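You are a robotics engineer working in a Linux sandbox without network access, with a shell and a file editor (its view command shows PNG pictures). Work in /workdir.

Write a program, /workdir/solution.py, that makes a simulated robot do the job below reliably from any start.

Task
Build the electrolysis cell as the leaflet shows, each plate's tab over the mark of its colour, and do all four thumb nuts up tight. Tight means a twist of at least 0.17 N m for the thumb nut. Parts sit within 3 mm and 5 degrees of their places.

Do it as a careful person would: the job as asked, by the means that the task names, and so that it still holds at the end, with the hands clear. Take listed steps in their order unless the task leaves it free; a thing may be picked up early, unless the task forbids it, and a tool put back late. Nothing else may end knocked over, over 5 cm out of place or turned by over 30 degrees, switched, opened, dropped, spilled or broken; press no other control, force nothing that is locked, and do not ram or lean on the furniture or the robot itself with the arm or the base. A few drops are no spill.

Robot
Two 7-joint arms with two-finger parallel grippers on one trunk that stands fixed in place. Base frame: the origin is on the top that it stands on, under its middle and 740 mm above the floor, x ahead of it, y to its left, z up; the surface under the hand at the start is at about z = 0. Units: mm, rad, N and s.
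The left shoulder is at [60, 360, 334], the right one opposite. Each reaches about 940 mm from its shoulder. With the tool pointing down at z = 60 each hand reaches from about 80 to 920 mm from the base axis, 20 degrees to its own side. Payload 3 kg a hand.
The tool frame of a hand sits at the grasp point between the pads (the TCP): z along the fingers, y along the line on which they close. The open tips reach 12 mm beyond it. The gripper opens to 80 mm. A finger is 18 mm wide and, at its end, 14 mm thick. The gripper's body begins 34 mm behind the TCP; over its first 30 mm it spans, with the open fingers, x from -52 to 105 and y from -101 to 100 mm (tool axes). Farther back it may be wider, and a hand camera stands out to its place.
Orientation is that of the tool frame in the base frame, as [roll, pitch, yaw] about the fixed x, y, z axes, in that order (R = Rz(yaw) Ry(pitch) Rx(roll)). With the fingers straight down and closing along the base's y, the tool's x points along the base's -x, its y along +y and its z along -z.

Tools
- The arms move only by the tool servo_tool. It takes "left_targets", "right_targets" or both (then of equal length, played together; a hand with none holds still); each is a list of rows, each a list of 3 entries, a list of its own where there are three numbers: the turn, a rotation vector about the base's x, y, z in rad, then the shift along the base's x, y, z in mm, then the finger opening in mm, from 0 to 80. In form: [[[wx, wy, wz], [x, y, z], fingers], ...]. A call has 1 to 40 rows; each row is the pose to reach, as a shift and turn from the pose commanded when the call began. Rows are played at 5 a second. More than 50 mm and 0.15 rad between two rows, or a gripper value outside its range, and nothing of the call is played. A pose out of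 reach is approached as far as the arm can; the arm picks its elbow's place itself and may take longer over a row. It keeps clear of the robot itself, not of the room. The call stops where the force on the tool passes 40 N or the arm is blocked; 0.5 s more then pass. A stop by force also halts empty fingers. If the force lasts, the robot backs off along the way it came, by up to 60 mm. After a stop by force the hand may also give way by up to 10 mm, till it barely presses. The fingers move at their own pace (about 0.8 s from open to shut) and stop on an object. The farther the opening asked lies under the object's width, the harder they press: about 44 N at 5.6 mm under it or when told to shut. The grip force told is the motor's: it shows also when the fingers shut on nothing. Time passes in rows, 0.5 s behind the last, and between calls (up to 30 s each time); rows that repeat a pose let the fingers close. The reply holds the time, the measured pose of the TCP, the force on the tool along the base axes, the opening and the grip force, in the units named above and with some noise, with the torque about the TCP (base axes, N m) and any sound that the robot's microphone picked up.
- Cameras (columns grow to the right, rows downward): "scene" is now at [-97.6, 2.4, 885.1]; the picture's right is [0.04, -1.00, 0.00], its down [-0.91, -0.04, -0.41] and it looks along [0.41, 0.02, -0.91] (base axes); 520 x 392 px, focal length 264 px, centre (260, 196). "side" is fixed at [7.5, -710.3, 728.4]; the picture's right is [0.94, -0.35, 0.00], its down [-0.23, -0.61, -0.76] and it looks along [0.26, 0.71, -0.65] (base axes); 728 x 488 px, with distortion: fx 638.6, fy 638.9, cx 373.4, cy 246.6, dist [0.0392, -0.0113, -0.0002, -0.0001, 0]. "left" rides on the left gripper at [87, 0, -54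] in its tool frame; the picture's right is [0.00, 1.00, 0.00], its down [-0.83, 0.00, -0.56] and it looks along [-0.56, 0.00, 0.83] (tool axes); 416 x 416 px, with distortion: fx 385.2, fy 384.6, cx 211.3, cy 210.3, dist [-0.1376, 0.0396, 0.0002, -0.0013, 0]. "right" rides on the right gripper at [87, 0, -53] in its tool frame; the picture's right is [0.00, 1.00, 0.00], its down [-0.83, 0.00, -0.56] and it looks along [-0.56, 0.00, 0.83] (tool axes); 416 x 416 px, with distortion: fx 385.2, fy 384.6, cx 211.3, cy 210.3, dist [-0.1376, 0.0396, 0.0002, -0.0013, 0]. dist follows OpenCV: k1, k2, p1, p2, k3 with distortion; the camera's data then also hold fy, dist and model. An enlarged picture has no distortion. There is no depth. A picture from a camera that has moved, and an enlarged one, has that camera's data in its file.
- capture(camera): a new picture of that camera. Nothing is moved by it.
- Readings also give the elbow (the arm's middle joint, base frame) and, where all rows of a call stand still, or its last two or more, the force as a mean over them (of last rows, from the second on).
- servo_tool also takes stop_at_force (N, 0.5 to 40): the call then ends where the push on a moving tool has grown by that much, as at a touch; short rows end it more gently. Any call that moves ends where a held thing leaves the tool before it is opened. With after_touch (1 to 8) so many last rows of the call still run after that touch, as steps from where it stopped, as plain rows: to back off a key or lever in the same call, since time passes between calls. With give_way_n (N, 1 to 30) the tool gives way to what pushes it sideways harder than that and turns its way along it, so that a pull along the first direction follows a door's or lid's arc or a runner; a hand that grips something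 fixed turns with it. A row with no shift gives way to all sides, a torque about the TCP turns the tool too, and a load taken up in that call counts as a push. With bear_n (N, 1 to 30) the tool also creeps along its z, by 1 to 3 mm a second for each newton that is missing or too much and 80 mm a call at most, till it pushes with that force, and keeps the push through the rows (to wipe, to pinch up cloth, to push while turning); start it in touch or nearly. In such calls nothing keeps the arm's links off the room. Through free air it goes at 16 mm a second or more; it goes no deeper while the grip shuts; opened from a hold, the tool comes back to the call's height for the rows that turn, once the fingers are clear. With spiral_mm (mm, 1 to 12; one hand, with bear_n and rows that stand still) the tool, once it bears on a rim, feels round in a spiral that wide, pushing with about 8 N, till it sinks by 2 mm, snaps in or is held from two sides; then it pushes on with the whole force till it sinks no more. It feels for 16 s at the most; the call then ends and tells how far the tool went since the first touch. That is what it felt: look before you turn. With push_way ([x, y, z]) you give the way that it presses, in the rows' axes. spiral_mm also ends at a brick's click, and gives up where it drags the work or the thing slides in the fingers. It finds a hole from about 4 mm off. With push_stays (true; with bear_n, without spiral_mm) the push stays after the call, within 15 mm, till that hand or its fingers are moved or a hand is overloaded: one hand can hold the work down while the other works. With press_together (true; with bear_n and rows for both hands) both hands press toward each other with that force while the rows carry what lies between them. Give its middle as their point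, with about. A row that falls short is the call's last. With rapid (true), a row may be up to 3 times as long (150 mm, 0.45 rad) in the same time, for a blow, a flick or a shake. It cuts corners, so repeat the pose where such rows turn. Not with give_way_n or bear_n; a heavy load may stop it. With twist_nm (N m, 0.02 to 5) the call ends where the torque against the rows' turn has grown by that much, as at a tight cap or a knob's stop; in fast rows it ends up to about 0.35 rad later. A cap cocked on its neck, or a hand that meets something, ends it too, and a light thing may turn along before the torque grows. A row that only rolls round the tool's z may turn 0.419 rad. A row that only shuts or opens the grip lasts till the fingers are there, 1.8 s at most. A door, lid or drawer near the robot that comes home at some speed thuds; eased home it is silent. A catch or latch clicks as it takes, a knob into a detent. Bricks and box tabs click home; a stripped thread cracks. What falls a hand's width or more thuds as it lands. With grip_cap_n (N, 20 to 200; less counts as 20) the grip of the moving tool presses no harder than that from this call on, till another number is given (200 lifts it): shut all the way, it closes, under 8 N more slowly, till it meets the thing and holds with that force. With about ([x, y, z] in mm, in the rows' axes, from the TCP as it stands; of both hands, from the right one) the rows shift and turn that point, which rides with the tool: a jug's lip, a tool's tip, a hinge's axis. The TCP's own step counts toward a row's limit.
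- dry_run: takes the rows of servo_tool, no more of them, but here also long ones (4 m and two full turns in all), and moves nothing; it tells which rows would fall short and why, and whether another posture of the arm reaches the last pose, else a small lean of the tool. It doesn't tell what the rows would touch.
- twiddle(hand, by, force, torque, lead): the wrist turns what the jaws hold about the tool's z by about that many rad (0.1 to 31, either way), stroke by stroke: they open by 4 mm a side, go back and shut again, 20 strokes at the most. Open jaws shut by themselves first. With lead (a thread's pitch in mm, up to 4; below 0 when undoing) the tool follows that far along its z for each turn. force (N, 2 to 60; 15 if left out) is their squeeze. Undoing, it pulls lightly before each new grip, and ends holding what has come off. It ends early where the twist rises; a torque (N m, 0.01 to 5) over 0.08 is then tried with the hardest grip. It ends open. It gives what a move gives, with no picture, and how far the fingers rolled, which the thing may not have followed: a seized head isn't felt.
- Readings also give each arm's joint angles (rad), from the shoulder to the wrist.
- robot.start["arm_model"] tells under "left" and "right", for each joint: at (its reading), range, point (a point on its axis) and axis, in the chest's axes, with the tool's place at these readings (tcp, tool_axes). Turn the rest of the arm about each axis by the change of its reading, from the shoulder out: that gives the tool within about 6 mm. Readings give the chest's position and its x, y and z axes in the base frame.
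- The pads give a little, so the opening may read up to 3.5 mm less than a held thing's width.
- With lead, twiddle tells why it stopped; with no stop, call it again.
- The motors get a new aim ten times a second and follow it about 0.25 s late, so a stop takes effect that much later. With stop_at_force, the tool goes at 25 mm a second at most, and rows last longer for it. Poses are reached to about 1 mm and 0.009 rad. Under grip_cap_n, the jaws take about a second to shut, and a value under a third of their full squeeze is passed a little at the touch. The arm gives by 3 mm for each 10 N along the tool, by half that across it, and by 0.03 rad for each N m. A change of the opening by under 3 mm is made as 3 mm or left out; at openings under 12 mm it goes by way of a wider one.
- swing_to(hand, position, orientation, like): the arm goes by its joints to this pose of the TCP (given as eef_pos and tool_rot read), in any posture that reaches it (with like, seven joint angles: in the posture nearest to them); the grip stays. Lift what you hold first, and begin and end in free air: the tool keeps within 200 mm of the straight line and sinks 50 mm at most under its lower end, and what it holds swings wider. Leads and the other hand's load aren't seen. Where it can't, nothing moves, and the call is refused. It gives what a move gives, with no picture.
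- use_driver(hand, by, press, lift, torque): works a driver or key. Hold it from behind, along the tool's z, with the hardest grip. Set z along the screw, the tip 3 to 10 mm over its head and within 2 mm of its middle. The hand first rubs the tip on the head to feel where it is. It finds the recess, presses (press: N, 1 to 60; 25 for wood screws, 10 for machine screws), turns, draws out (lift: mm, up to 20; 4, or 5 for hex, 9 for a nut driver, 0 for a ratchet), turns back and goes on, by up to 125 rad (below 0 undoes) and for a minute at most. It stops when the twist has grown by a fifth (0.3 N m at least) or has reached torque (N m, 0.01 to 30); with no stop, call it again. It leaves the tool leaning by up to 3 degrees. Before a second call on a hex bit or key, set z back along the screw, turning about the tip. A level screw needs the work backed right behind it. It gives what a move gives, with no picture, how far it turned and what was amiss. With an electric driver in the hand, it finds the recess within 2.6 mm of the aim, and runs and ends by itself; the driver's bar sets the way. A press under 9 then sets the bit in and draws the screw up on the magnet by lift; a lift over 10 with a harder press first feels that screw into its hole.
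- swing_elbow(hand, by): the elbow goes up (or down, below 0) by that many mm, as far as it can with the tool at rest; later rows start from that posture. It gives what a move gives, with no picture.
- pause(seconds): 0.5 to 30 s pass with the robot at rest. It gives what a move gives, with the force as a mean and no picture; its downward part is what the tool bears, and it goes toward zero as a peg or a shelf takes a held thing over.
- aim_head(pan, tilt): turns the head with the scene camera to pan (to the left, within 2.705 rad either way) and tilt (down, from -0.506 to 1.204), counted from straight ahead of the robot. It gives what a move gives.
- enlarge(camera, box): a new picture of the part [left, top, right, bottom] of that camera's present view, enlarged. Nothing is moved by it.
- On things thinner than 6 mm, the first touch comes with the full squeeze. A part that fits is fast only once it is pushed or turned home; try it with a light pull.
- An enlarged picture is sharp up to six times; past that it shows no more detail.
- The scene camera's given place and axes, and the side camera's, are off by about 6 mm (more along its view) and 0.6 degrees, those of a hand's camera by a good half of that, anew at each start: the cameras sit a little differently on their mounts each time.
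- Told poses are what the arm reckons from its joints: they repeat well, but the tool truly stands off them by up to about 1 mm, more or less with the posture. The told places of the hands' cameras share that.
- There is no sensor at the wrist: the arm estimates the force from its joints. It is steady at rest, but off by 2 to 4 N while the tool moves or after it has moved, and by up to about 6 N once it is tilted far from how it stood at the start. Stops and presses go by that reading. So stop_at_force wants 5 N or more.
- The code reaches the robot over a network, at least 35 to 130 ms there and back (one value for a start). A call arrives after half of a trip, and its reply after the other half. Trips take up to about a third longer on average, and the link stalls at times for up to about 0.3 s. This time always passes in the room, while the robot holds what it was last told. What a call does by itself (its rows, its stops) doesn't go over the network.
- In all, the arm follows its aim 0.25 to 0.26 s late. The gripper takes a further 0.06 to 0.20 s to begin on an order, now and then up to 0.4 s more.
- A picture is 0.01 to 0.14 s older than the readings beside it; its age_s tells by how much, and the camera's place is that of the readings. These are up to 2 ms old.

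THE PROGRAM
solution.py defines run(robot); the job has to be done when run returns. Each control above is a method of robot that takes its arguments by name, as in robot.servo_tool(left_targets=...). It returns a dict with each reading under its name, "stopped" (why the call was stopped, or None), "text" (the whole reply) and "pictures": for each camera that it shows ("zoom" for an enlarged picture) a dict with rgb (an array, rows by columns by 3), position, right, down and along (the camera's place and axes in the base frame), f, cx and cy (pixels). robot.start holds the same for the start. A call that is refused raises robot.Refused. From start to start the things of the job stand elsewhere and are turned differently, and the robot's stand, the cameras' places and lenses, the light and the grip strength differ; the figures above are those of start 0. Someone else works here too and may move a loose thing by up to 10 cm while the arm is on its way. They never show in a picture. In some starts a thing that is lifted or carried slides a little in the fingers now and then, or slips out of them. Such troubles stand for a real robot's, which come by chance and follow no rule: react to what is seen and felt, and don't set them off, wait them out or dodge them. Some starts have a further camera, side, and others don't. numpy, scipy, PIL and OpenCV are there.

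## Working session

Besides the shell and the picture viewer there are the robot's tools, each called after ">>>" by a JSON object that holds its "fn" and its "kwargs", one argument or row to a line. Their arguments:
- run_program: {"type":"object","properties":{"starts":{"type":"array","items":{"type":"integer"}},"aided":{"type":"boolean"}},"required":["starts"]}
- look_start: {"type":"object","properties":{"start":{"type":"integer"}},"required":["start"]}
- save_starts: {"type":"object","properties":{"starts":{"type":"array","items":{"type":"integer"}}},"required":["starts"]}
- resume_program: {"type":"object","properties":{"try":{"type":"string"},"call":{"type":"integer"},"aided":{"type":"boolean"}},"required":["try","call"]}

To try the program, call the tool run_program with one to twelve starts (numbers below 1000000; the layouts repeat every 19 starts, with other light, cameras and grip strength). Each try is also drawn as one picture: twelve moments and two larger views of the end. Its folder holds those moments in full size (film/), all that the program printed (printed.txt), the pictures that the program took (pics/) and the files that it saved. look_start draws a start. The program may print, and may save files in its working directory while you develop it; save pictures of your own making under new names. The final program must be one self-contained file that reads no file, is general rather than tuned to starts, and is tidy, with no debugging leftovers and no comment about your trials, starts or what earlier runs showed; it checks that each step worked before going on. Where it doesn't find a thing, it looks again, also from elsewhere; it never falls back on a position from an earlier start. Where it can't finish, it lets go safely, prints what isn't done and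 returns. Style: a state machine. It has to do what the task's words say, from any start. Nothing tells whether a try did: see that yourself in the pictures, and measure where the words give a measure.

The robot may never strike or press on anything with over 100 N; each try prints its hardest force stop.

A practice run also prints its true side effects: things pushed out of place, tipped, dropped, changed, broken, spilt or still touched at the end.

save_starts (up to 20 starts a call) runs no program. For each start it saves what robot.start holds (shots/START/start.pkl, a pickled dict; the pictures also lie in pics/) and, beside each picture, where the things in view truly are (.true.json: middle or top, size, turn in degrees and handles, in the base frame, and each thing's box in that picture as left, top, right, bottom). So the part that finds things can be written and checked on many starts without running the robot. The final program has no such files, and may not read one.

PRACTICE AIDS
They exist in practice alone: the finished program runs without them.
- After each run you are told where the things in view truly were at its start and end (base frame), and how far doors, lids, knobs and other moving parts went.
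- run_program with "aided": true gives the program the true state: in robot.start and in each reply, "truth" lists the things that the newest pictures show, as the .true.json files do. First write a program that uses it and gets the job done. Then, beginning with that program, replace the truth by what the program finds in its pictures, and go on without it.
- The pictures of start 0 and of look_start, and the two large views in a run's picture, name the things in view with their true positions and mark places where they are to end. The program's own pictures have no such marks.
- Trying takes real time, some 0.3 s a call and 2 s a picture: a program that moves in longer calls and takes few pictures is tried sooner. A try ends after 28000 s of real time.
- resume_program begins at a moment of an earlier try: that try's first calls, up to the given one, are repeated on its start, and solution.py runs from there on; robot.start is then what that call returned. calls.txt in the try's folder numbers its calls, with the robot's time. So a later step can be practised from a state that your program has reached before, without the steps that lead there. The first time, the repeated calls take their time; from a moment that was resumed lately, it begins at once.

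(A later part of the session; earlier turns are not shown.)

```bash
cd /workdir/dev; cat m7_job.py
```

```text
# ---------------------------------------------------------------- the job

TOUCH, BUMP, PUSH = 5.0, 8.0, 12.0      # forces that end a move
NUT_WIDTH, NUT_OPENING = 24.0, 33.0
NUT_TRAVEL = 5.5        # from where a nut rests on its thread to its seat; a turn takes it 1 mm down
NUT_LOOSE = 0.2         # how far above its seat a nut is run down before any is tightened
LIGHT_GRIP, HARD_GRIP = 20, 200
SQUASH = 0.06           # how much narrower a gasket may be between the fingers
LEVERED = 0.85          # how far a nut's knurls part the jaws as these slip on it
FEELING_TURN = 0.13     # the turn between two readings of the jaws
SLIP_TURN = 1.3         # the jaws slip on a tight nut within this turn
TURNS_AT_TIGHTENING = 36
TROUBLES_PER_STEP = 14


class State(Enum):
    CLEAR_VIEW = auto()
    FIND_CELL = auto()
    CALIBRATE = auto()
    SURVEY = auto()
    SEARCH = auto()
    CHOOSE = auto()
    APPROACH = auto()
    DRAG = auto()
    GRIP = auto()
    CARRY = auto()
    SET_DOWN = auto()
    ALIGN = auto()
    INSERT = auto()
    THREAD = auto()
    REVISIT = auto()
    CHECK = auto()
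    RUN_DOWN = auto()
    TIGHTEN = auto()
    RECOVER = auto()
    GIVE_UP = auto()
    FINISH = auto()
    DONE = auto()


class Job:
    """The state machine: each state is the method of its name, which returns the next state."""

    def __init__(self, robot):
        self.room = Room()
        self.arms = Arms(robot, self.room)
        self.eyes, self.world = Eyes(self.arms), World(self.room)
        self.planner = Planner(self.room, self.arms.joints)
        self.todo, self.skipped = assembly(), []
        self.uncalibrated = list(HANDS)
        self.pans = itertools.cycle((0.0, 0.25, -0.25))
        self.overview = None
        self.cell_lost = True
        self.troubles = 0
        self.part = None        # the part that is being worked on
        self.reach = None       # the plan that a hand is following
        self.held = None        # the part's pose in that hand, while it is held
        self.placed = False     # whether the part was left on the cell and is yet to be checked
        self.nuts = []          # the nuts that are on, in the crosswise order of their rods
        self.tightenings = 0
        self.tight_nuts = 0     # how many nuts in a row were found tight

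    @property
    def step(self):
        return self.todo[0]

    @property
    def hand(self):
        return self.reach.hand

    def run(self):
        state = State.CLEAR_VIEW
        while state is not State.DONE and self.troubles < TROUBLES_PER_STEP + 4:
            try:
                state = getattr(self, state.name.lower())()
            except Trouble as trouble:
                print(f"{state.name}: {trouble}")
                self.troubles += 1
                self.cell_lost |= isinstance(trouble, CellLost)
                state = State.RECOVER
        undone = [f"a {step.shape.name} is not on" for step in self.skipped + self.todo]
        if self.tight_nuts < len(RODS):
            undone.append("not all thumb nuts are tight")
        print("Not done: " + "; ".join(undone) if undone else "The cell is built and its four nuts are tight.")

    def onward(self):
        """The state that takes the job up from where it stands."""
        if self.troubles >= TROUBLES_PER_STEP:
            return State.GIVE_UP
        if self.cell_lost:
            return State.FIND_CELL
        if self.uncalibrated:
            return State.CALIBRATE
        if self.holding():
            return State.CARRY
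        if self.placed:
            return State.REVISIT
        if self.todo:
            return State.CHOOSE
        if any(self.height_of(nut) > NUT_LOOSE + 0.1 for nut in self.nuts):
            return State.RUN_DOWN
        unfinished = self.tight_nuts < len(self.nuts) and self.tightenings < TURNS_AT_TIGHTENING
        return State.TIGHTEN if unfinished else State.FINISH

    # -- finding things

    def clear_view(self):
        """Draws both hands back and up from where they start."""
        for hand in HANDS:
            self.arms.slide(hand, moved(self.arms.tool(hand), (-100, 0, 120)))
        return self.onward()

    def find_cell(self):
        self.overview = self.eyes.overview(next(self.pans))
        self.world.find_cell(self.overview)
        self.cell_lost = False
        return self.onward()

    def calibrate(self):
        """Fits each hand camera's mount, and the head camera's, to the cell's base."""
        hand, rough = self.uncalibrated[0], self.room.cell
        views = []
        for q in self.planner.circuit(hand, CALIBRATION_VIEWS):
            self.arms.engage(hand, q)
            views.append(self.eyes.look(hand))
        T, _ = locate(CELL, views, rough, 24, 0.12)
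        for reach in (8, 3):
            T, score = fit(CELL, flat(*T[:2, 3], 0, yaw_of(T)), views, LEVEL, reach, calibrate=True)
        if score < 0.5:
            views[0].camera.mount = np.eye(4)
            raise CellLost(f"the {hand} camera does not show the cell where the head's camera did")
        self.room.cell = flat(*T[:2, 3], 0, yaw_of(T))
        shift = (self.room.cell - rough)[:3, 3]
        if np.linalg.norm(shift) < 25:
            self.overview.camera.mount = inverse(self.overview.told) @ moved(self.overview.pose, shift)
            self.world.leaflet.pose = self.room.leaflet = moved(self.room.leaflet, shift)
        self.uncalibrated.pop(0)
        if not self.uncalibrated:
            self.world.survey(self.overview)
        return self.onward()

    def survey(self):
        """Looks over the table from the head; should that not do, the hands will search all of it."""
        self.troubles += 2
        self.world.survey(self.eyes.overview(next(self.pans)))
        if not any(part.shape is self.step.shape for part in self.world.known()):
            places = sorted(table_places(10, 170), key=lambda place: math.dist(place, self.room.cell[:3, 3]))
            self.world.unknown(self.step.shape)[0].leads = places
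        return self.onward()

    def look_out(self, point, distance):
        """Brings a hand to where its camera shows the point, from another side than before."""
        self.reach = self.planner.lookout(point, distance)
        if self.reach:
            self.arms.engage(self.hand, self.reach.high)
        return self.reach is not None

    def search(self):
        """Looks with a hand's camera at the next place where the missing part may lie."""
        point = self.part.leads.pop(0)
        if self.look_out(point, 240):
            self.world.hunt(self.part, self.eyes.look(self.hand), point)
        return self.onward()

    def sight_part(self):
        if not self.world.sight_around(self.part, self.eyes.look(self.hand)):
            self.world.forget(self.part)
            raise Trouble(f"the {self.part.shape.name} is not where it was")

    # -- taking a part

    def plan_taking(self, part, like=None):
        """A grip on the part or, if there is none that works, a way to drag it to where there is."""
        situation = (self.step, part.pose, self.world.boxes(part), self.world.cell_clutter(), like)
        grip = self.planner.picking(*situation)
        if grip and (part.missed_grips < 2 or self.world.on_cell(part.pose)):
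            return grip
        return self.planner.dragging(*situation) or grip

    def choose(self):
        """Picks the part for the next step; a part that has gone missing is searched for first."""
        self.part = next((part for part in self.world.unknown(self.step.shape) if part.leads), None)
        if self.part:
            return State.SEARCH
        plans = [(self.plan_taking(part), part) for part in self.world.known() if part.shape is self.step.shape]
        if not plans:
            return State.SURVEY
        self.reach, self.part = min(plans, key=lambda plan: plan[0].cost if plan[0] else math.inf)
        if self.reach is None:
            self.world.forget(self.part)
            raise Trouble(f"there is no way to take the {self.part.shape.name} as it seems to lie")
        return State.APPROACH

    def approach(self):
        """Looks from above and again from close by, until the plan holds."""
        for _ in range(5):
            self.arms.engage(self.hand, self.reach.high)
            self.sight_part()
            earlier, self.reach = self.reach, self.plan_taking(self.part, self.reach)
            if self.reach is None:
                return State.CHOOSE
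            if not self.reach.alike(earlier):
                continue
            self.arms.fingers(self.hand, self.reach.opening)
            self.arms.move(self.hand, self.reach.back(LOW_LOOK), step=25, stop_at_force=PUSH)
            self.sight_part()
            earlier, self.reach = self.reach, self.plan_taking(self.part, self.reach)
            if self.reach and self.reach.alike(earlier):
                return State.GRIP if self.reach.shift is None else State.DRAG
            self.arms.retreat(earlier, 5)
            if self.reach is None:
                return State.CHOOSE
        raise Trouble(f"no plan for taking the {self.part.shape.name} holds")

    def lower_fingers(self):
        """Brings the fingers to where the plan wants them; a floor or a top under them is felt for."""
        arms, hand, plan = self.arms, self.hand, self.reach
        if abs(arms.opening[hand] - plan.opening) > 2:
            arms.fingers(hand, plan.opening)
        arms.move(hand, plan.back(LOW_LOOK - 10))
        arms.move(hand, plan.back(16), step=10, stop_at_force=BUMP)
        arms.settle(hand, plan.back(16), 0.6)
        feeling = plan.on_floor or plan.shift is not None
        if arms.slide(hand, plan.back(-3 if feeling else 0), step=2 if feeling else 4, stop_at_force=TOUCH):
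            if (plan.tool - arms.tool(hand))[:3, 3] @ plan.way > (1.8 if plan.on_floor else 4):
                raise Trouble(f"the fingers met something on their way to the {self.part.shape.name}")
            if plan.shift is None:
                arms.move(hand, moved(arms.tool(hand), -TIP_GAP * plan.way))

    def drag(self):
        """Presses on a part with shut fingers and drags it."""
        arms, hand, part = self.arms, self.hand, self.part
        self.troubles += 1
        self.lower_fingers()
        start = arms.aim[hand]
        arms.slide(hand, moved(start, self.reach.shift), step=3, bear_n=TOUCH)
        part.pose, part.missed_grips = moved(part.pose, (arms.tool(hand) - start)[:3, 3]), 0
        arms.move(hand, moved(arms.tool(hand), (0, 0, LOW_LOOK)), step=12)
        arms.rise(hand)
        self.sight_part()
        return self.onward()

    def grip(self):
        arms, hand, part = self.arms, self.hand, self.part
        part.missed_grips += 1
        self.lower_fingers()
        arms.fingers(hand, 0, grip_cap_n=part.shape.squeeze)
        self.held = inverse(arms.tool(hand)) @ part.pose
        self.held[1, 3] = (inverse(self.reach.tool) @ part.pose)[1, 3]      # the jaws centre what they hold
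        self.check_width()
        if self.fast_on_cell():
            self.troubles += 1
            return self.leave_on_cell()
        arms.move(hand, moved(arms.aim[hand], -15 * self.reach.way), step=5)
        arms.retreat(self.reach, LOW_LOOK - 15)
        self.check_width()
        part.missed_grips = 0
        return State.CARRY

    def holding(self):
        return self.held is not None and -7 < self.arms.width(self.hand) - self.reach.width < 5

    def check_width(self):
        if not self.holding():
            raise Trouble(f"the fingers do not hold the {self.part.shape.name}")

    def held_pose(self):
        return self.arms.tool(self.hand) @ self.held

    def let_go(self, T):
        self.part.pose, self.held, self.room.load = T, None, np.zeros((0, 3))
        self.arms.fingers(self.hand, self.reach.width + RELEASE)

    # -- putting it on

    def sight_held(self, view):
        """Measures the part's pose in the fingers; tells whether the view shows it there."""
        self.check_width()
        shape, tool, before = off_the_table(self.part.shape), self.arms.tool(self.hand), self.held_pose()
        closing = abs(self.held[1, :3])
        looks = [shape] + [shape.squashed(SQUASH * closing[:2] ** 2)] * (shape is GASKET)
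        slack = (*(3 - 2 * closing), *((0.02, 0.02, 0.01) if shape is NUT else 0.04 + 0.06 * closing))
        starts = [tool @ pose((x, 0, z)) @ self.held for x in (-6, -3, 0, 3, 6) for z in (-3, 0, 3)]
        T, score = max((best_fit(look, starts, [view], slack, 2.5) for look in looks),
                       key=lambda found: found[1] - 0.05 * min(4, apart(found[0], before)[0]))
        if score < 0.3:
            T, score = max((T, score), locate(shape, [view], before, 24, 0.2), key=lambda found: found[1])
        if score >= 0.25:
            self.held = inverse(tool) @ T
        self.room.load = corners_of(shape.bulk(self.held))
        return score >= 0.25

    def plan_placing(self, like=None):
        return self.planner.placing(self.step, self.hand, self.held, self.reach.width, self.world.cell_clutter(), like)

    def carry(self):
        self.sight_held(self.eyes.look(self.hand))
        placing = self.plan_placing()
        if placing is None:
            return State.SET_DOWN
        self.reach = placing
        self.arms.engage(self.hand, placing.high)
        return State.ALIGN

    def lay_down(self):
        arms, hand = self.arms, self.hand
        arms.rise(hand)
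        self.reach, lying = self.planner.setting_down(self.step, hand, self.held, self.reach.width,
                                                      self.world.boxes(self.part), self.world.cell_clutter())
        arms.engage(hand, self.reach.high)
        arms.move(hand, self.reach.back(LOW_LOOK), step=25)
        arms.slide(hand, self.reach.back(12), step=10, stop_at_force=BUMP)
        arms.slide(hand, self.reach.back(-3), step=3, stop_at_force=TOUCH)
        self.let_go(lying)
        arms.retreat(self.reach, LOW_LOOK)

    def set_down(self):
        """Lays the part on a free spot, to take it anew."""
        self.troubles += 1
        self.lay_down()
        self.sight_part()
        return self.onward()

    def height_over_seat(self):
        return self.held_pose()[2, 3] - self.step.seats[0][2, 3]

    def over_guides(self, gap):
        """The tool's pose with the part that far above the tops of its pins or rods."""
        lowest = corners_of(self.part.shape.bulk(self.reach.tool @ self.held))[:, 2].min()
        return self.reach.back(self.step.guide_top + gap - lowest)

    def nearest_seat(self, T):
        return min(self.step.seats, key=lambda seat: apart(self.room.cell @ seat, T)[1])

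    def over_seat(self, T, tolerance):
        return math.dist(T[:2, 3], (self.room.cell @ self.step.seats[0])[:2, 3]) < tolerance

    def align(self):
        """Sees the part and the cell in one picture, and brings the one over the other."""
        arms, hand = self.arms, self.hand
        for _ in range(6):
            view = self.eyes.look(hand)
            seen = self.sight_held(view)
            self.world.sight_cell(view, self.part.shape.bulk(self.held_pose()))
            earlier, placing = self.reach, self.plan_placing(self.reach)
            if placing is None or not placing.alike(earlier):
                arms.retreat(earlier, 5)
                self.troubles += 1
                return self.onward()
            self.reach = placing
            hover = self.over_guides(7 if seen else 20)
            distance, angle = apart(arms.tool(hand), hover)
            if distance < 2.5 and angle < 0.03:
                return State.SET_DOWN if not seen else State.THREAD if self.part.shape is NUT else State.INSERT
            if distance > 30:
                arms.slide(hand, moved(hover, (0, 0, 25)), step=25)
            arms.move(hand, hover, step=10, stop_at_force=BUMP)
        raise Trouble(f"the {self.part.shape.name} does not line up with the cell")

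    def fast_on_cell(self):
        """Whether the held part is on its pins or rods and withstands a light pull."""
        T = self.held_pose()
        if not self.over_seat(T, 8) or T[2, 3] > self.step.guide_top + self.part.shape.half[2] + 6:
            return False
        pulled = moved(self.arms.aim[self.hand], (0, 0, 8))
        return self.arms.slide(self.hand, pulled, step=0.7, stop_at_force=PUSH - 1) is not None

    def finish_step(self, T):
        """Counts the part as built in, at the pose T in the cell's frame."""
        self.world.loose.remove(self.part)
        self.world.built.append(Thing(self.todo.pop(0).shape, T))
        self.nuts = [thing for thing in self.world.built if thing.shape is NUT]
        self.part, self.placed, self.troubles, self.planner.failed = None, False, 0, []

    def leave_on_cell(self, turned=0.0):
        """Lets go of the part. A nut is only left once its thread holds it; other parts are looked at next."""
        seat = self.nearest_seat(self.held_pose())
        self.placed = True
        self.let_go(self.room.cell @ seat)
        if self.part.shape is NUT:
            self.finish_step(moved(seat, (0, 0, NUT_TRAVEL - turned / math.tau)))
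        self.arms.retreat(self.reach, HOVER)
        return State.CHECK if self.placed else self.onward()

    def insert(self):
        arms, hand, step = self.arms, self.hand, self.step
        arms.settle(hand, self.over_guides(3), 0.35)
        to_the_seat = (self.reach.tool @ self.held)[2, 3] - step.seats[0][2, 3] < 1
        arms.slide(hand, self.reach.back(-1.5 if to_the_seat else 0), step=3, stop_at_force=PUSH)
        snagged = arms.tool(hand)[2, 3] > self.reach.tool[2, 3] + 3
        if snagged or self.height_over_seat() > step.highest + 1:
            arms.play(hand, arms.still(hand, 2), bear_n=PUSH, spiral_mm=4, push_way=[0, 0, -1])
        if self.height_over_seat() > step.highest + 1:
            raise Trouble(f"the {step.shape.name} does not go on")
        return self.leave_on_cell()

    def stroke_length(self):
        return float(np.clip(self.room.roll_range(self.hand, self.arms.joints(self.hand))[1], 1.0, STROKE))

    def thread(self):
        """Lowers the nut on to its rod, gives it a first turn and tries whether the thread has taken it."""
        arms, hand = self.arms, self.hand
        arms.settle(hand, self.over_guides(2), 0.3)
        arms.slide(hand, self.reach.back(NUT_TRAVEL - 2), step=1.5, stop_at_force=TOUCH)
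        if self.height_over_seat() > NUT_TRAVEL + 1.5:
            arms.play(hand, arms.still(hand, 2), bear_n=BUMP, spiral_mm=3, push_way=[0, 0, -1])
        angle, axis = self.stroke_length(), (self.held_pose() - arms.tool(hand))[:3, 3]
        arms.roll(hand, angle, step=0.14, bear_n=TOUCH, about=axis.tolist())
        if not self.fast_on_cell():
            raise Trouble("the thread has not taken the thumb nut")
        return self.leave_on_cell(angle)

    def revisit(self):
        if not self.look_out((self.room.cell @ self.step.seats[0])[:3, 3], 170):
            raise Trouble("no hand can look at the cell")
        return State.CHECK

    def check(self):
        """Sees whether the part lies on its seat; if it is not there or hangs higher, it is taken anew."""
        view, part = self.eyes.look(self.hand), self.part
        seat = self.nearest_seat(part.pose)
        self.world.sight_cell(view, part.shape.bulk(part.pose))
        T, self.placed = self.world.sight_on_guides(part.shape, seat, view), False
        if T is None:
            self.world.forget(part)
            raise Trouble(f"the {part.shape.name} is not on the cell")
        part.pose = T
        if part.shape is NUT or T[2, 3] > seat[2, 3] + 2.5 or tilt_of(T) > 0.085:
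            raise Trouble(f"the {part.shape.name} does not lie on its seat")
        self.finish_step(seat)
        return self.onward()

    # -- turning the nuts

    @staticmethod
    def height_of(nut):
        return nut.place[2] - NUT_SEAT

    def around(self, nut):
        """The tool's pose with the fingers around a nut that is on its rod."""
        return flat(*carry(self.room.cell, nut.place), yaw_of(self.reach.tool)) @ inverse(NUT_HELD)

    def reach_nut(self, nut):
        arms = self.arms
        self.reach = self.planner.turning(nut.place)
        if self.reach is None:
            raise Trouble("no hand can turn the thumb nut")
        arms.engage(self.hand, self.reach.high)
        if abs(arms.opening[self.hand] - NUT_OPENING) > 2:
            arms.fingers(self.hand, NUT_OPENING)
        arms.move(self.hand, self.reach.back(HOVER + 10), step=25)
        self.world.sight_cell(self.eyes.look(self.hand))
        arms.settle(self.hand, moved(self.around(nut), (0, 0, HOVER - 5)), 1.0)
        arms.move(self.hand, self.around(nut), step=5, stop_at_force=BUMP)

    def stroke(self, nut, angle, squeeze, steps=1):
        """Turns the nut on by a stroke of the wrist; tells the angle turned and whether the nut stood fast.

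        A nut that stands fast levers the jaws apart with its knurls, and the stroke ends there.
        """
        arms, hand = self.arms, self.hand
        arms.settle(hand, self.around(nut), 0.4)
        arms.fingers(hand, 0, grip_cap_n=squeeze)
        narrowest, turned, fast = arms.width(hand), 0.0, False
        if abs(narrowest - NUT_WIDTH) > 4:
            raise Trouble("the fingers do not find the thumb nut on its rod")
        for _ in range(steps):
            arms.roll(hand, angle / steps, sink=angle / steps / math.tau)
            narrowest, turned = min(narrowest, arms.width(hand)), turned + angle / steps
            fast = arms.width(hand) > narrowest + LEVERED
            if fast:
                break
        nut.pose[2, 3] = max(NUT_SEAT - 0.5, nut.pose[2, 3] - turned / math.tau)
        arms.fingers(hand, NUT_OPENING)
        arms.roll(hand, -turned)
        return turned, fast

    def run_down(self):
        """Turns the highest nut down until it is just short of its bar."""
        nut = max(self.nuts, key=self.height_of)
        self.reach_nut(nut)
        longest = self.stroke_length()
        while self.height_of(nut) > NUT_LOOSE + 0.1:
            self.stroke(nut, min(longest, math.tau * (self.height_of(nut) - NUT_LOOSE)), LIGHT_GRIP)
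        self.arms.retreat(self.reach, HOVER)
        return self.onward()

    def tighten(self):
        """Tightens the nuts crosswise and by degrees, going round until none yields to the hardest grip.

        That grip holds a twist of over 0.2 N m before it slips.
        """
        nut = self.nuts[self.tightenings % len(self.nuts)]
        self.reach_nut(nut)
        longest, turned, fast = self.stroke_length(), 0.0, False
        while turned < STROKE / 2 + 0.5 and not fast:
            angle, fast = self.stroke(nut, longest, HARD_GRIP, math.ceil(longest / FEELING_TURN))
            turned += angle
        self.tight_nuts = self.tight_nuts + 1 if fast and turned < SLIP_TURN else 0
        self.tightenings, self.troubles = self.tightenings + 1, 0
        self.arms.retreat(self.reach, HOVER)
        return self.onward()

    # -- when something goes wrong

    def recover(self):
        """Accounts for a part that has left the fingers or is fast on the cell, and lifts the hands clear."""
        arms = self.arms
        if self.reach:
            self.planner.failed.append(self.reach)
        if self.holding():
            if self.fast_on_cell():
                return self.leave_on_cell()
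        elif self.held is not None:
            self.let_go(self.held_pose())
            self.placed = self.over_seat(self.part.pose, 15)
            if not self.placed:
                self.world.forget(self.part)
        for hand in HANDS:
            if arms.squeezing(hand) and not self.holding():
                arms.fingers(hand, arms.width(hand) + RELEASE)
            arms.rise(hand)
        return self.onward()

    def give_up(self):
        """Puts down what is held and leaves the step undone, and with it those that build on it."""
        if self.holding():
            try:
                self.lay_down()
            except Trouble:
                tool = self.arms.tool(self.hand)
                self.arms.slide(self.hand, moved(tool, tool[2, 3] * DOWNWARD), step=10, stop_at_force=TOUCH)
                self.let_go(None)
        if not self.todo or self.step.shape is not NUT:
            return State.FINISH
        self.skipped.append(self.todo.pop(0))
        self.held, self.placed, self.troubles = None, False, 0
        return State.RECOVER

    def finish(self):
        self.arms.park()
        return State.DONE


def run(robot):
    Job(robot).run()
```

```bash
cd /workdir/dev; cat m5_plan.py
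```

```text
# ---------------------------------------------------------------- planning grips

TIP = 12.0              # how far the fingertips reach beyond the TCP
TIP_GAP = 0.7           # what they keep free of a surface below them
LOW_LOOK, HOVER, HIGH_LOOK = 45.0, 25.0, 65.0
RELEASE = 8.0           # how far the fingers open to let a part go
DETOUR = 9.0            # the cost of setting a part down and taking it anew
DOWNWARD = np.array([0, 0, -1.0])
TABLE = box((-300, 1000), (-1000, 1000), (-50, 0))
PITCHES = (0, -0.2, 0.2, -0.35, 0.35, -0.47, 0.47, -0.6, 0.6)
PAD_HEIGHT = 19.0       # how far above the fingertips the pads still hold
DRAGS, NUDGES = (20.0, 30.0, 60.0, 110.0), (24.0, 16.0, 32.0)
STROKE = 3.6            # the turn of the wrist on a nut, where there is room for it
NUT_HELD = DOWN @ pose((0, 0, -7))
NUT_UPRIGHT = -0.994    # a held nut's axis along the tool's z, at the least
CAMERA_PLACE, CAMERA_SIGHT = np.array([87, 0, -54]), np.array([-0.45, 0, 0.893])


def gripper(tool, closed, opened):
    """The room that the gripper takes, with a margin, while the fingers go between two openings."""
    boxes = [box((-27, 27), (-103, 103), (-100, -31.5)), box((-34, 34), (-103, 103), (-100, -55)),
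             box((-54, 0), (-24, 24), (-100, -43)), box((0, 80), (-10, 10), (-100, -55)),
             Box(pose(CAMERA_PLACE, (0, -0.59, 0)), np.full(3, 16.0))]
    for side in (-1, 1):
        for x, thickness, z in ((10.5, 15, (-7, TIP + TIP_GAP)), (12, 22, (-20, -7)), (12, 29, (-32, -20))):
            boxes.append(box((-x, x), (side * (closed / 2 - 1), side * (opened / 2 + thickness)), z))
    return [solid.at(tool) for solid in boxes]


def corners_of(boxes):
    return np.concatenate([solid.corners() for solid in boxes])


def first_hit(points, way, boxes):
    """How far the points can go along the way before one of them enters a box."""
    nearest = math.inf
    for solid in boxes:
        enter, leave = crossings(points, way, solid)
        nearest = enter[enter < leave].min(initial=nearest)
    return nearest


class Clutter:
    """The things around a place."""

    def __init__(self, boxes, place, radius=170.0):
        self.boxes = [TABLE] + [b for b in boxes if off_slab(np.asarray(place), b.pose, b.half) < radius]
        points = np.concatenate([np.zeros((0, 3))] + [b.wires() for b in self.boxes[1:]])
        self.points = points[np.linalg.norm((points - place)[:, :2], axis=1) < radius]

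    def leeway(self, boxes, way=DOWNWARD):
        """How far the boxes can go along the way; below 0 they have gone too far already."""
        return min(first_hit(corners_of(boxes), way, self.boxes), first_hit(self.points, -way, boxes))

    def resting(self, shape, T):
        """The level pose in which the shape comes to rest at T's place, or None if it would tip there."""
        level = flat(*T[:3, 3], yaw_of(T))
        level = moved(level, self.leeway(shape.bulk(level)) * DOWNWARD)
        x, y, z = shape.half
        quarters = [box((a * x / 4, a * x), (b * y / 4, b * y), (-z, z)).at(level) for a in (-1, 1) for b in (-1, 1)]
        return level if all(self.leeway([quarter]) < 4.5 for quarter in quarters) else None


@dataclass
class Step:
    """A part of the cell and its seats in the cell's frame, which differ only by the part's symmetry."""
    shape: Shape
    seats: list
    guide_top: float    # the top of the pins or rods that it goes on
    highest: float      # how far above its seat they guide it well enough to let it go


def assembly():
    """The steps of the leaflet."""
    steps, foot = [], STACK_FOOT
    for shape, yaws in ((GASKET, (0, 1)), (ANODE, (1,)), (MEMBRANE, (0, 1)), (CATHODE, (0,)),
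                        (GASKET, (0, 1)), (BLOCK, (0, 1))):
        half = shape.half[2]
        steps.append(Step(shape, [flat(0, 0, foot + half, yaw * math.pi) for yaw in yaws], PIN_TOP, PIN_TOP - 5 - foot))
        foot += 2 * half
    for x in (ROD_X, -ROD_X):
        steps.append(Step(BAR, [flat(x, 0, foot + 4, yaw * math.pi / 2) for yaw in (1, -1)], ROD_TOP, 9))
    for x, y in RODS:
        steps.append(Step(NUT, [flat(x, y, NUT_SEAT, yaw * math.pi / 6) for yaw in range(12)], ROD_TOP, 1))
    return steps


def tidied(shape, T):
    """The same pose by the part's symmetry: face up, or for a nut with its y level."""
    if shape is NUT:
        return T @ flat(0, 0, 0, math.atan2(T[2, 1], T[2, 0]))
    return T @ DOWN if T[2, 2] < 0 else T


@dataclass
class Reach:
    """A pose of a hand's tool, the way in which the tool comes to it, and the posture above it."""
    hand: str
    tool: np.ndarray
    cost: float
    way: np.ndarray = field(default_factory=DOWNWARD.copy)
    width: float = 0.0      # of the part between the fingers
    opening: float = 0.0    # of the fingers around it
    on_floor: bool = False
    shift: np.ndarray = None    # the way along which shut fingers then move the part
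    high: np.ndarray = None

    def back(self, distance):
        return moved(self.tool, -distance * self.way)

    def alike(self, other):
        return (other is not None and self.hand == other.hand and (self.shift is None) == (other.shift is None)
                and math.dist(self.tool[:3, 3], other.tool[:3, 3]) < 25
                and (self.tool[:3, :3] * other.tool[:3, :3]).sum() > 1 + 2 * math.cos(0.25))


class Planner:
    """Chooses how parts are taken, put on the cell and set down."""

    def __init__(self, room, joints):
        self.room, self.joints = room, joints
        self.failed, self.outlooks = [], []     # what not to try again in the same way

    def cheapest(self, options, distance, extra=None, like=None):
        """The option that costs least with its posture, of those that the tool can draw back from.

        Options like an earlier plan are favoured, and those like a failed one are shunned.
        """
        for option in options:
            option.cost += 2.5 * sum(option.alike(other) for other in self.failed) - 1.5 * option.alike(like)
        best = None
        for option in sorted(options, key=lambda entry: entry.cost):
            limit = best.cost - 0.1 if best else math.inf
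            if option.cost >= limit:
                break
            q, cost = self.room.posture(option.hand, option.tool, self.joints(option.hand))
            cost += option.cost
            if extra and cost < limit:
                cost += extra(option, q)
            if cost >= limit:
                continue
            low = self.room.glide(option.hand, q, option.back(distance))
            high = None if low is None else self.room.above(option.hand, low, HIGH_LOOK)
            if high is not None:
                best = replace(option, cost=cost, high=high)
        return best

    def lookout(self, point, distance):
        """A hand's pose for a look at the point from that far, or None."""
        choices = []
        for hand, yaw, lean in itertools.product(HANDS, np.arange(12) * math.tau / 12, (0, -0.3, 0.3)):
            tool = flat(0, 0, 0, yaw) @ DOWN @ pose(turn=(0, lean, 0))
            tool[:3, 3] = point - tool[:3, :3] @ (CAMERA_PLACE + distance * CAMERA_SIGHT)
            q, cost = self.room.posture(hand, tool, self.joints(hand), travelling=True)
            if q is not None and not hidden(carry(tool, CAMERA_PLACE), point[None], LEAFLET.bulk(self.room.leaflet))[0]:
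                again = sum(apart(tool, seen)[0] < 100 and apart(tool, seen)[1] < 1.2 for seen in self.outlooks)
                choices.append(Reach(hand, tool, cost + abs(lean + 0.15) + 3 * again, high=q))
        best = min(choices, key=lambda choice: choice.cost, default=None)
        self.outlooks += [best.tool] if best else []
        return best

    def circuit(self, hand, stations):
        """Postures for looks at the cell from these stations, turned to the side that suits the arm best."""
        rounds = [[self.room.posture(hand, flat(*self.room.cell[:3, 3], n * math.tau / 8) @ station @ DOWN, None, True)
                   for station in stations] for n in range(8)]
        best = min(rounds, key=lambda stops: sum(min(cost, 20) for _, cost in stops))
        return [q for q, _ in best if q is not None]

    def placing(self, step, hand, held, width, clutter, like=None):
        """How the hand, with the part at held in its frame, puts it on the cell; None if it can't."""
        if held[2, 2] > (NUT_UPRIGHT if step.shape is NUT else -0.85):
            return None
        if step.shape is NUT:
            held = pose(held[:3, 3]) @ DOWN
        options = []
        for seat in step.seats:
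            tool = self.room.cell @ seat @ inverse(held)
            lift = max(0, -clutter.leeway(gripper(tool, width, width + RELEASE)))
            if lift <= step.highest:
                options.append(Reach(hand, moved(tool, (0, 0, lift)), 0.04 * lift, width=width))
        return self.cheapest(options, HOVER, self.turning_cost if step.shape is NUT else None, like)

    def turning_cost(self, option, q):
        forth = self.room.roll_range(option.hand, q)[1]
        return math.inf if forth < 1.2 else 0.8 * max(0, STROKE - forth)

    def turning(self, place):
        """How a hand best takes a nut that is on its rod at this place in the cell's frame, to turn it on."""
        tools = [self.room.cell @ flat(*place, n * math.tau / 12) @ inverse(NUT_HELD) for n in range(12)]
        return self.cheapest([Reach(hand, tool, 0.0) for tool in tools for hand in HANDS], HOVER, self.turning_cost)

    def grips(self, shape, T, clutter):
        """The grips with which the fingers can close on the part at T."""
        for hold in shape.holds:
            solid = hold.solid.at(T)
            along, closing = solid.pose[:3, :2].T
            if abs(closing[2]) > (0.25 if shape is NUT else 0.75):
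                continue
            lines = [closing]
            if abs(closing[2]) > 0.03 and shape is not NUT:
                lines.append(closing * (1, 1, 0) / math.hypot(*closing[:2]))
            wires = solid.wires()
            for line, sign in itertools.product(lines, (1, -1)):
                side = np.cross(sign * line, DOWNWARD) / math.hypot(*line[:2])
                plumb = np.c_[side, sign * line, np.cross(side, sign * line)]
                up = T[:3, 2] @ plumb
                square = np.clip(math.atan2(-up[0], -up[2]), -0.8, 0.8)
                for pitch, offset in itertools.product([p for p in PITCHES if abs(p - square) > 0.05] + [square], hold.offsets):
                    tool = pose(solid.pose[:3, 3] + offset * along)
                    tool[:3, :3] = plumb @ pose(turn=(0, pitch, 0))[:3, :3]
                    askew = math.acos(np.clip(-tool[:3, 2] @ T[:3, 2], -1, 1)) + math.acos(min(1, line @ closing))
                    cost = hold.cost + 0.04 * abs(offset) + tilt_of(tool) + 3 * askew
                    yield from self.closing_on(wires, hold.bite, Reach("", tool, cost, way=plumb[:, 2]), clutter)

    @staticmethod
    def closing_on(wires, bite, grip, clutter):
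        """Centres the tool on a hold and lowers it as far as is good or the clutter lets it."""
        points = carry(inverse(grip.tool), wires)
        points = points[abs(points[:, 0]) < 8]
        low, high = points[:, 1].min(), points[:, 1].max()
        tops = [points[abs(points[:, 1] - y) < 0.9, 2].min() for y in (low, high)]
        bite = min(bite, max(4, bite - abs(tops[0] - tops[1]) / 2))
        tool = grip.tool @ pose((0, (low + high) / 2, max(tops) + bite - TIP))
        for play in (5, 2.5):
            opening = high - low + 2 * play
            short = max(0, -clutter.leeway(gripper(tool, high - low, opening), grip.way))
            if 1.5 < bite - short < PAD_HEIGHT - abs(tops[0] - tops[1]) and opening < 79:
                cost = grip.cost + 0.15 * min(short, 8) + 1.5 / (bite - short) + 0.3 * (5 - play)
                yield replace(grip, tool=moved(tool, -short * grip.way), cost=cost, width=high - low,
                              opening=opening, on_floor=bite - short < 4)
            if not short:
                break

    def picking(self, step, T, boxes, cell_clutter, like=None):
        """The best grip on the part at T, with an eye to putting it on the cell; None if there is none."""
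        onward = {}

        def placing_cost(option, q):
            held = inverse(option.tool) @ T
            if step.shape is NUT and held[2, 2] < NUT_UPRIGHT:
                held = NUT_HELD
            key = (option.hand, *np.round(held[:3, 3] / 4), *np.round(held[:3, :3].ravel() * 12))
            if key not in onward:
                placing = self.placing(step, option.hand, held, option.width, cell_clutter)
                onward[key] = min(placing.cost, DETOUR - 1) if placing else DETOUR
            return onward[key]

        grips = self.grips(step.shape, T, Clutter(boxes, T[:3, 3]))
        return self.cheapest([replace(grip, hand=hand) for grip in grips for hand in HANDS], LOW_LOOK, placing_cost, like)

    @staticmethod
    def drags(shape, T, clutter):
        """The shifts by which the part at T can be dragged, each with the pose and the points for the press.

        A sheet that leans steeply is pressed on its high side, which tips it level on what it leans on.
        """
        if shape.half[1] > 20 and abs(T[2, 1]) > 0.25:
            uphill = np.sign(T[2, 1])
            for length in NUDGES:
                shift = flat(0, 0, 0, yaw_of(T))[:3, 1] * uphill * length
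                lying = clutter.resting(shape, moved(T, shift))
                if lying is not None and lying[2, 3] < T[2, 3] + 8:
                    yield shift, moved(lying, -shift), [(x, 0.85 * uphill, 1) for x in (0, -0.3, 0.3)]
        shifts = [flat(0, 0, 0, n * math.tau / 12)[:3, 0] * length for length in DRAGS for n in range(12)]
        for shift in sorted(shifts, key=lambda s: 2 * np.linalg.norm(s) + math.dist(T[:3, 3] + s, TABLE_MIDDLE)):
            if min(clutter.leeway(shape.bulk(moved(T, n / 5 * shift))) for n in range(1, 6)) > -2.5:
                yield shift, T, [(x, y, 1) for x in (0, -0.7, 0.7) for y in (0, -0.6, 0.6)]

    def dragging(self, step, T, boxes, cell_clutter, like=None):
        """How to press on a part with shut fingers and drag it to where it can be gripped, or None."""
        shape, clutter = step.shape, Clutter(boxes, T[:3, 3], 260)

        def blocked(option, q):
            end = moved(option.tool, option.shift)
            leeway = min(clutter.leeway(gripper(tool, 2, 2)) for tool in (option.tool, end))
            return 0 if leeway > -2 and self.room.glide(option.hand, q, end) is not None else math.inf

        plans = []
        for shift, pressed, points in self.drags(shape, T, clutter):
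            lying = clutter.resting(shape, moved(pressed, shift))
            grip = None if lying is None else self.picking(step, lying, boxes, cell_clutter)
            if grip is None:
                continue
            top, options = Clutter(shape.bulk(pressed), T[:3, 3]), []
            for point, n in itertools.product(carry(pressed, shape.half * points), range(12)):
                tool = flat(*point, n * math.tau / 12) @ DOWN
                tool = moved(tool, (top.leeway(gripper(tool, 2, 2)) + TIP_GAP) * DOWNWARD)
                cost = DETOUR + 0.03 * math.dist(point[:2], T[:2, 3]) + 0.1 * (tool[2, 3] - T[2, 3] - TIP)
                options += [Reach(hand, tool, cost, shift=shift) for hand in HANDS]
            option = self.cheapest(options, LOW_LOOK, blocked, like)
            if option and pressed is not T:
                return option
            plans += [(grip.cost, option)] if option else []
            if len(plans) > 4:
                break
        return min(plans, key=lambda plan: plan[0])[1] if plans else None

    @staticmethod
    def release_pose(shape, held, width):
        """The tool's pose over a flat top at the origin that lets the part go as level and low as can be."""
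        up = (DOWN @ held)[:3, 2]
        lean, axis = math.acos(np.clip(up[2], -1, 1)), np.array([up[1], -up[0], 0]) / (math.hypot(*up[:2]) + 1e-9)
        choices = []
        for angle in np.minimum(lean, np.arange(7) * 0.15):
            tool = pose(turn=angle * axis) @ DOWN
            tool = moved(tool, -(tool @ held)[:3, 3])
            part, fingers = (corners_of(boxes)[:, 2].min()
                             for boxes in (shape.bulk(tool @ held), gripper(tool, width, width + RELEASE)))
            fall = max(0, part - fingers)
            choices.append((0.1 * fall + (fall / 14) ** 4 - 3 * angle, moved(tool, (0, 0, fall - part))))
        return min(choices, key=lambda choice: choice[0])[1]

    def setting_down(self, step, hand, held, width, boxes, cell_clutter):
        """How to lay the held part on a free spot where it is easy to take, and how it will lie there."""
        shape = step.shape
        release = self.release_pose(shape, held, width)
        half = abs(corners_of(shape.boxes)).max(0)
        level = flat(0, 0, half[2], yaw_of(release @ held))
        footprint = box((-half[0] - 12, half[0] + 12), (-half[1] - 24, half[1] + 24), (-half[2], half[2]))
        spots = grid((400, 0, 0), (210, 560), 35)
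        here = tool_poses(hand, self.joints(hand))[0, :3, 3]
        spots = spots[np.argsort(np.linalg.norm(spots - here, axis=1) + np.linalg.norm(spots - TABLE_MIDDLE, axis=1))]
        for spot in spots:
            clutter, options = Clutter(boxes, spot), []
            for yaw in np.arange(8) * math.tau / 8:
                place = flat(*spot, yaw)
                room_taken = footprint.at(place @ level)
                floor = -clutter.leeway([room_taken])
                even = all(first_hit(corner[None], DOWNWARD, clutter.boxes) + floor < 0.5
                           for corner in room_taken.corners()[::2]) and floor < 6
                tool = moved(place @ release, (0, 0, floor))
                if even and clutter.leeway(gripper(tool, width, width + RELEASE)) > -0.5:
                    options.append(Reach(hand, tool, 0.0, width=width))
            option = self.cheapest(options, LOW_LOOK)
            if option:
                lying = option.tool @ inverse(release) @ level
                again = self.picking(step, lying, boxes, cell_clutter)
                if again and again.cost < DETOUR:
                    return option, lying
        raise Trouble(f"there is no free spot to set the {shape.name} down")
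```

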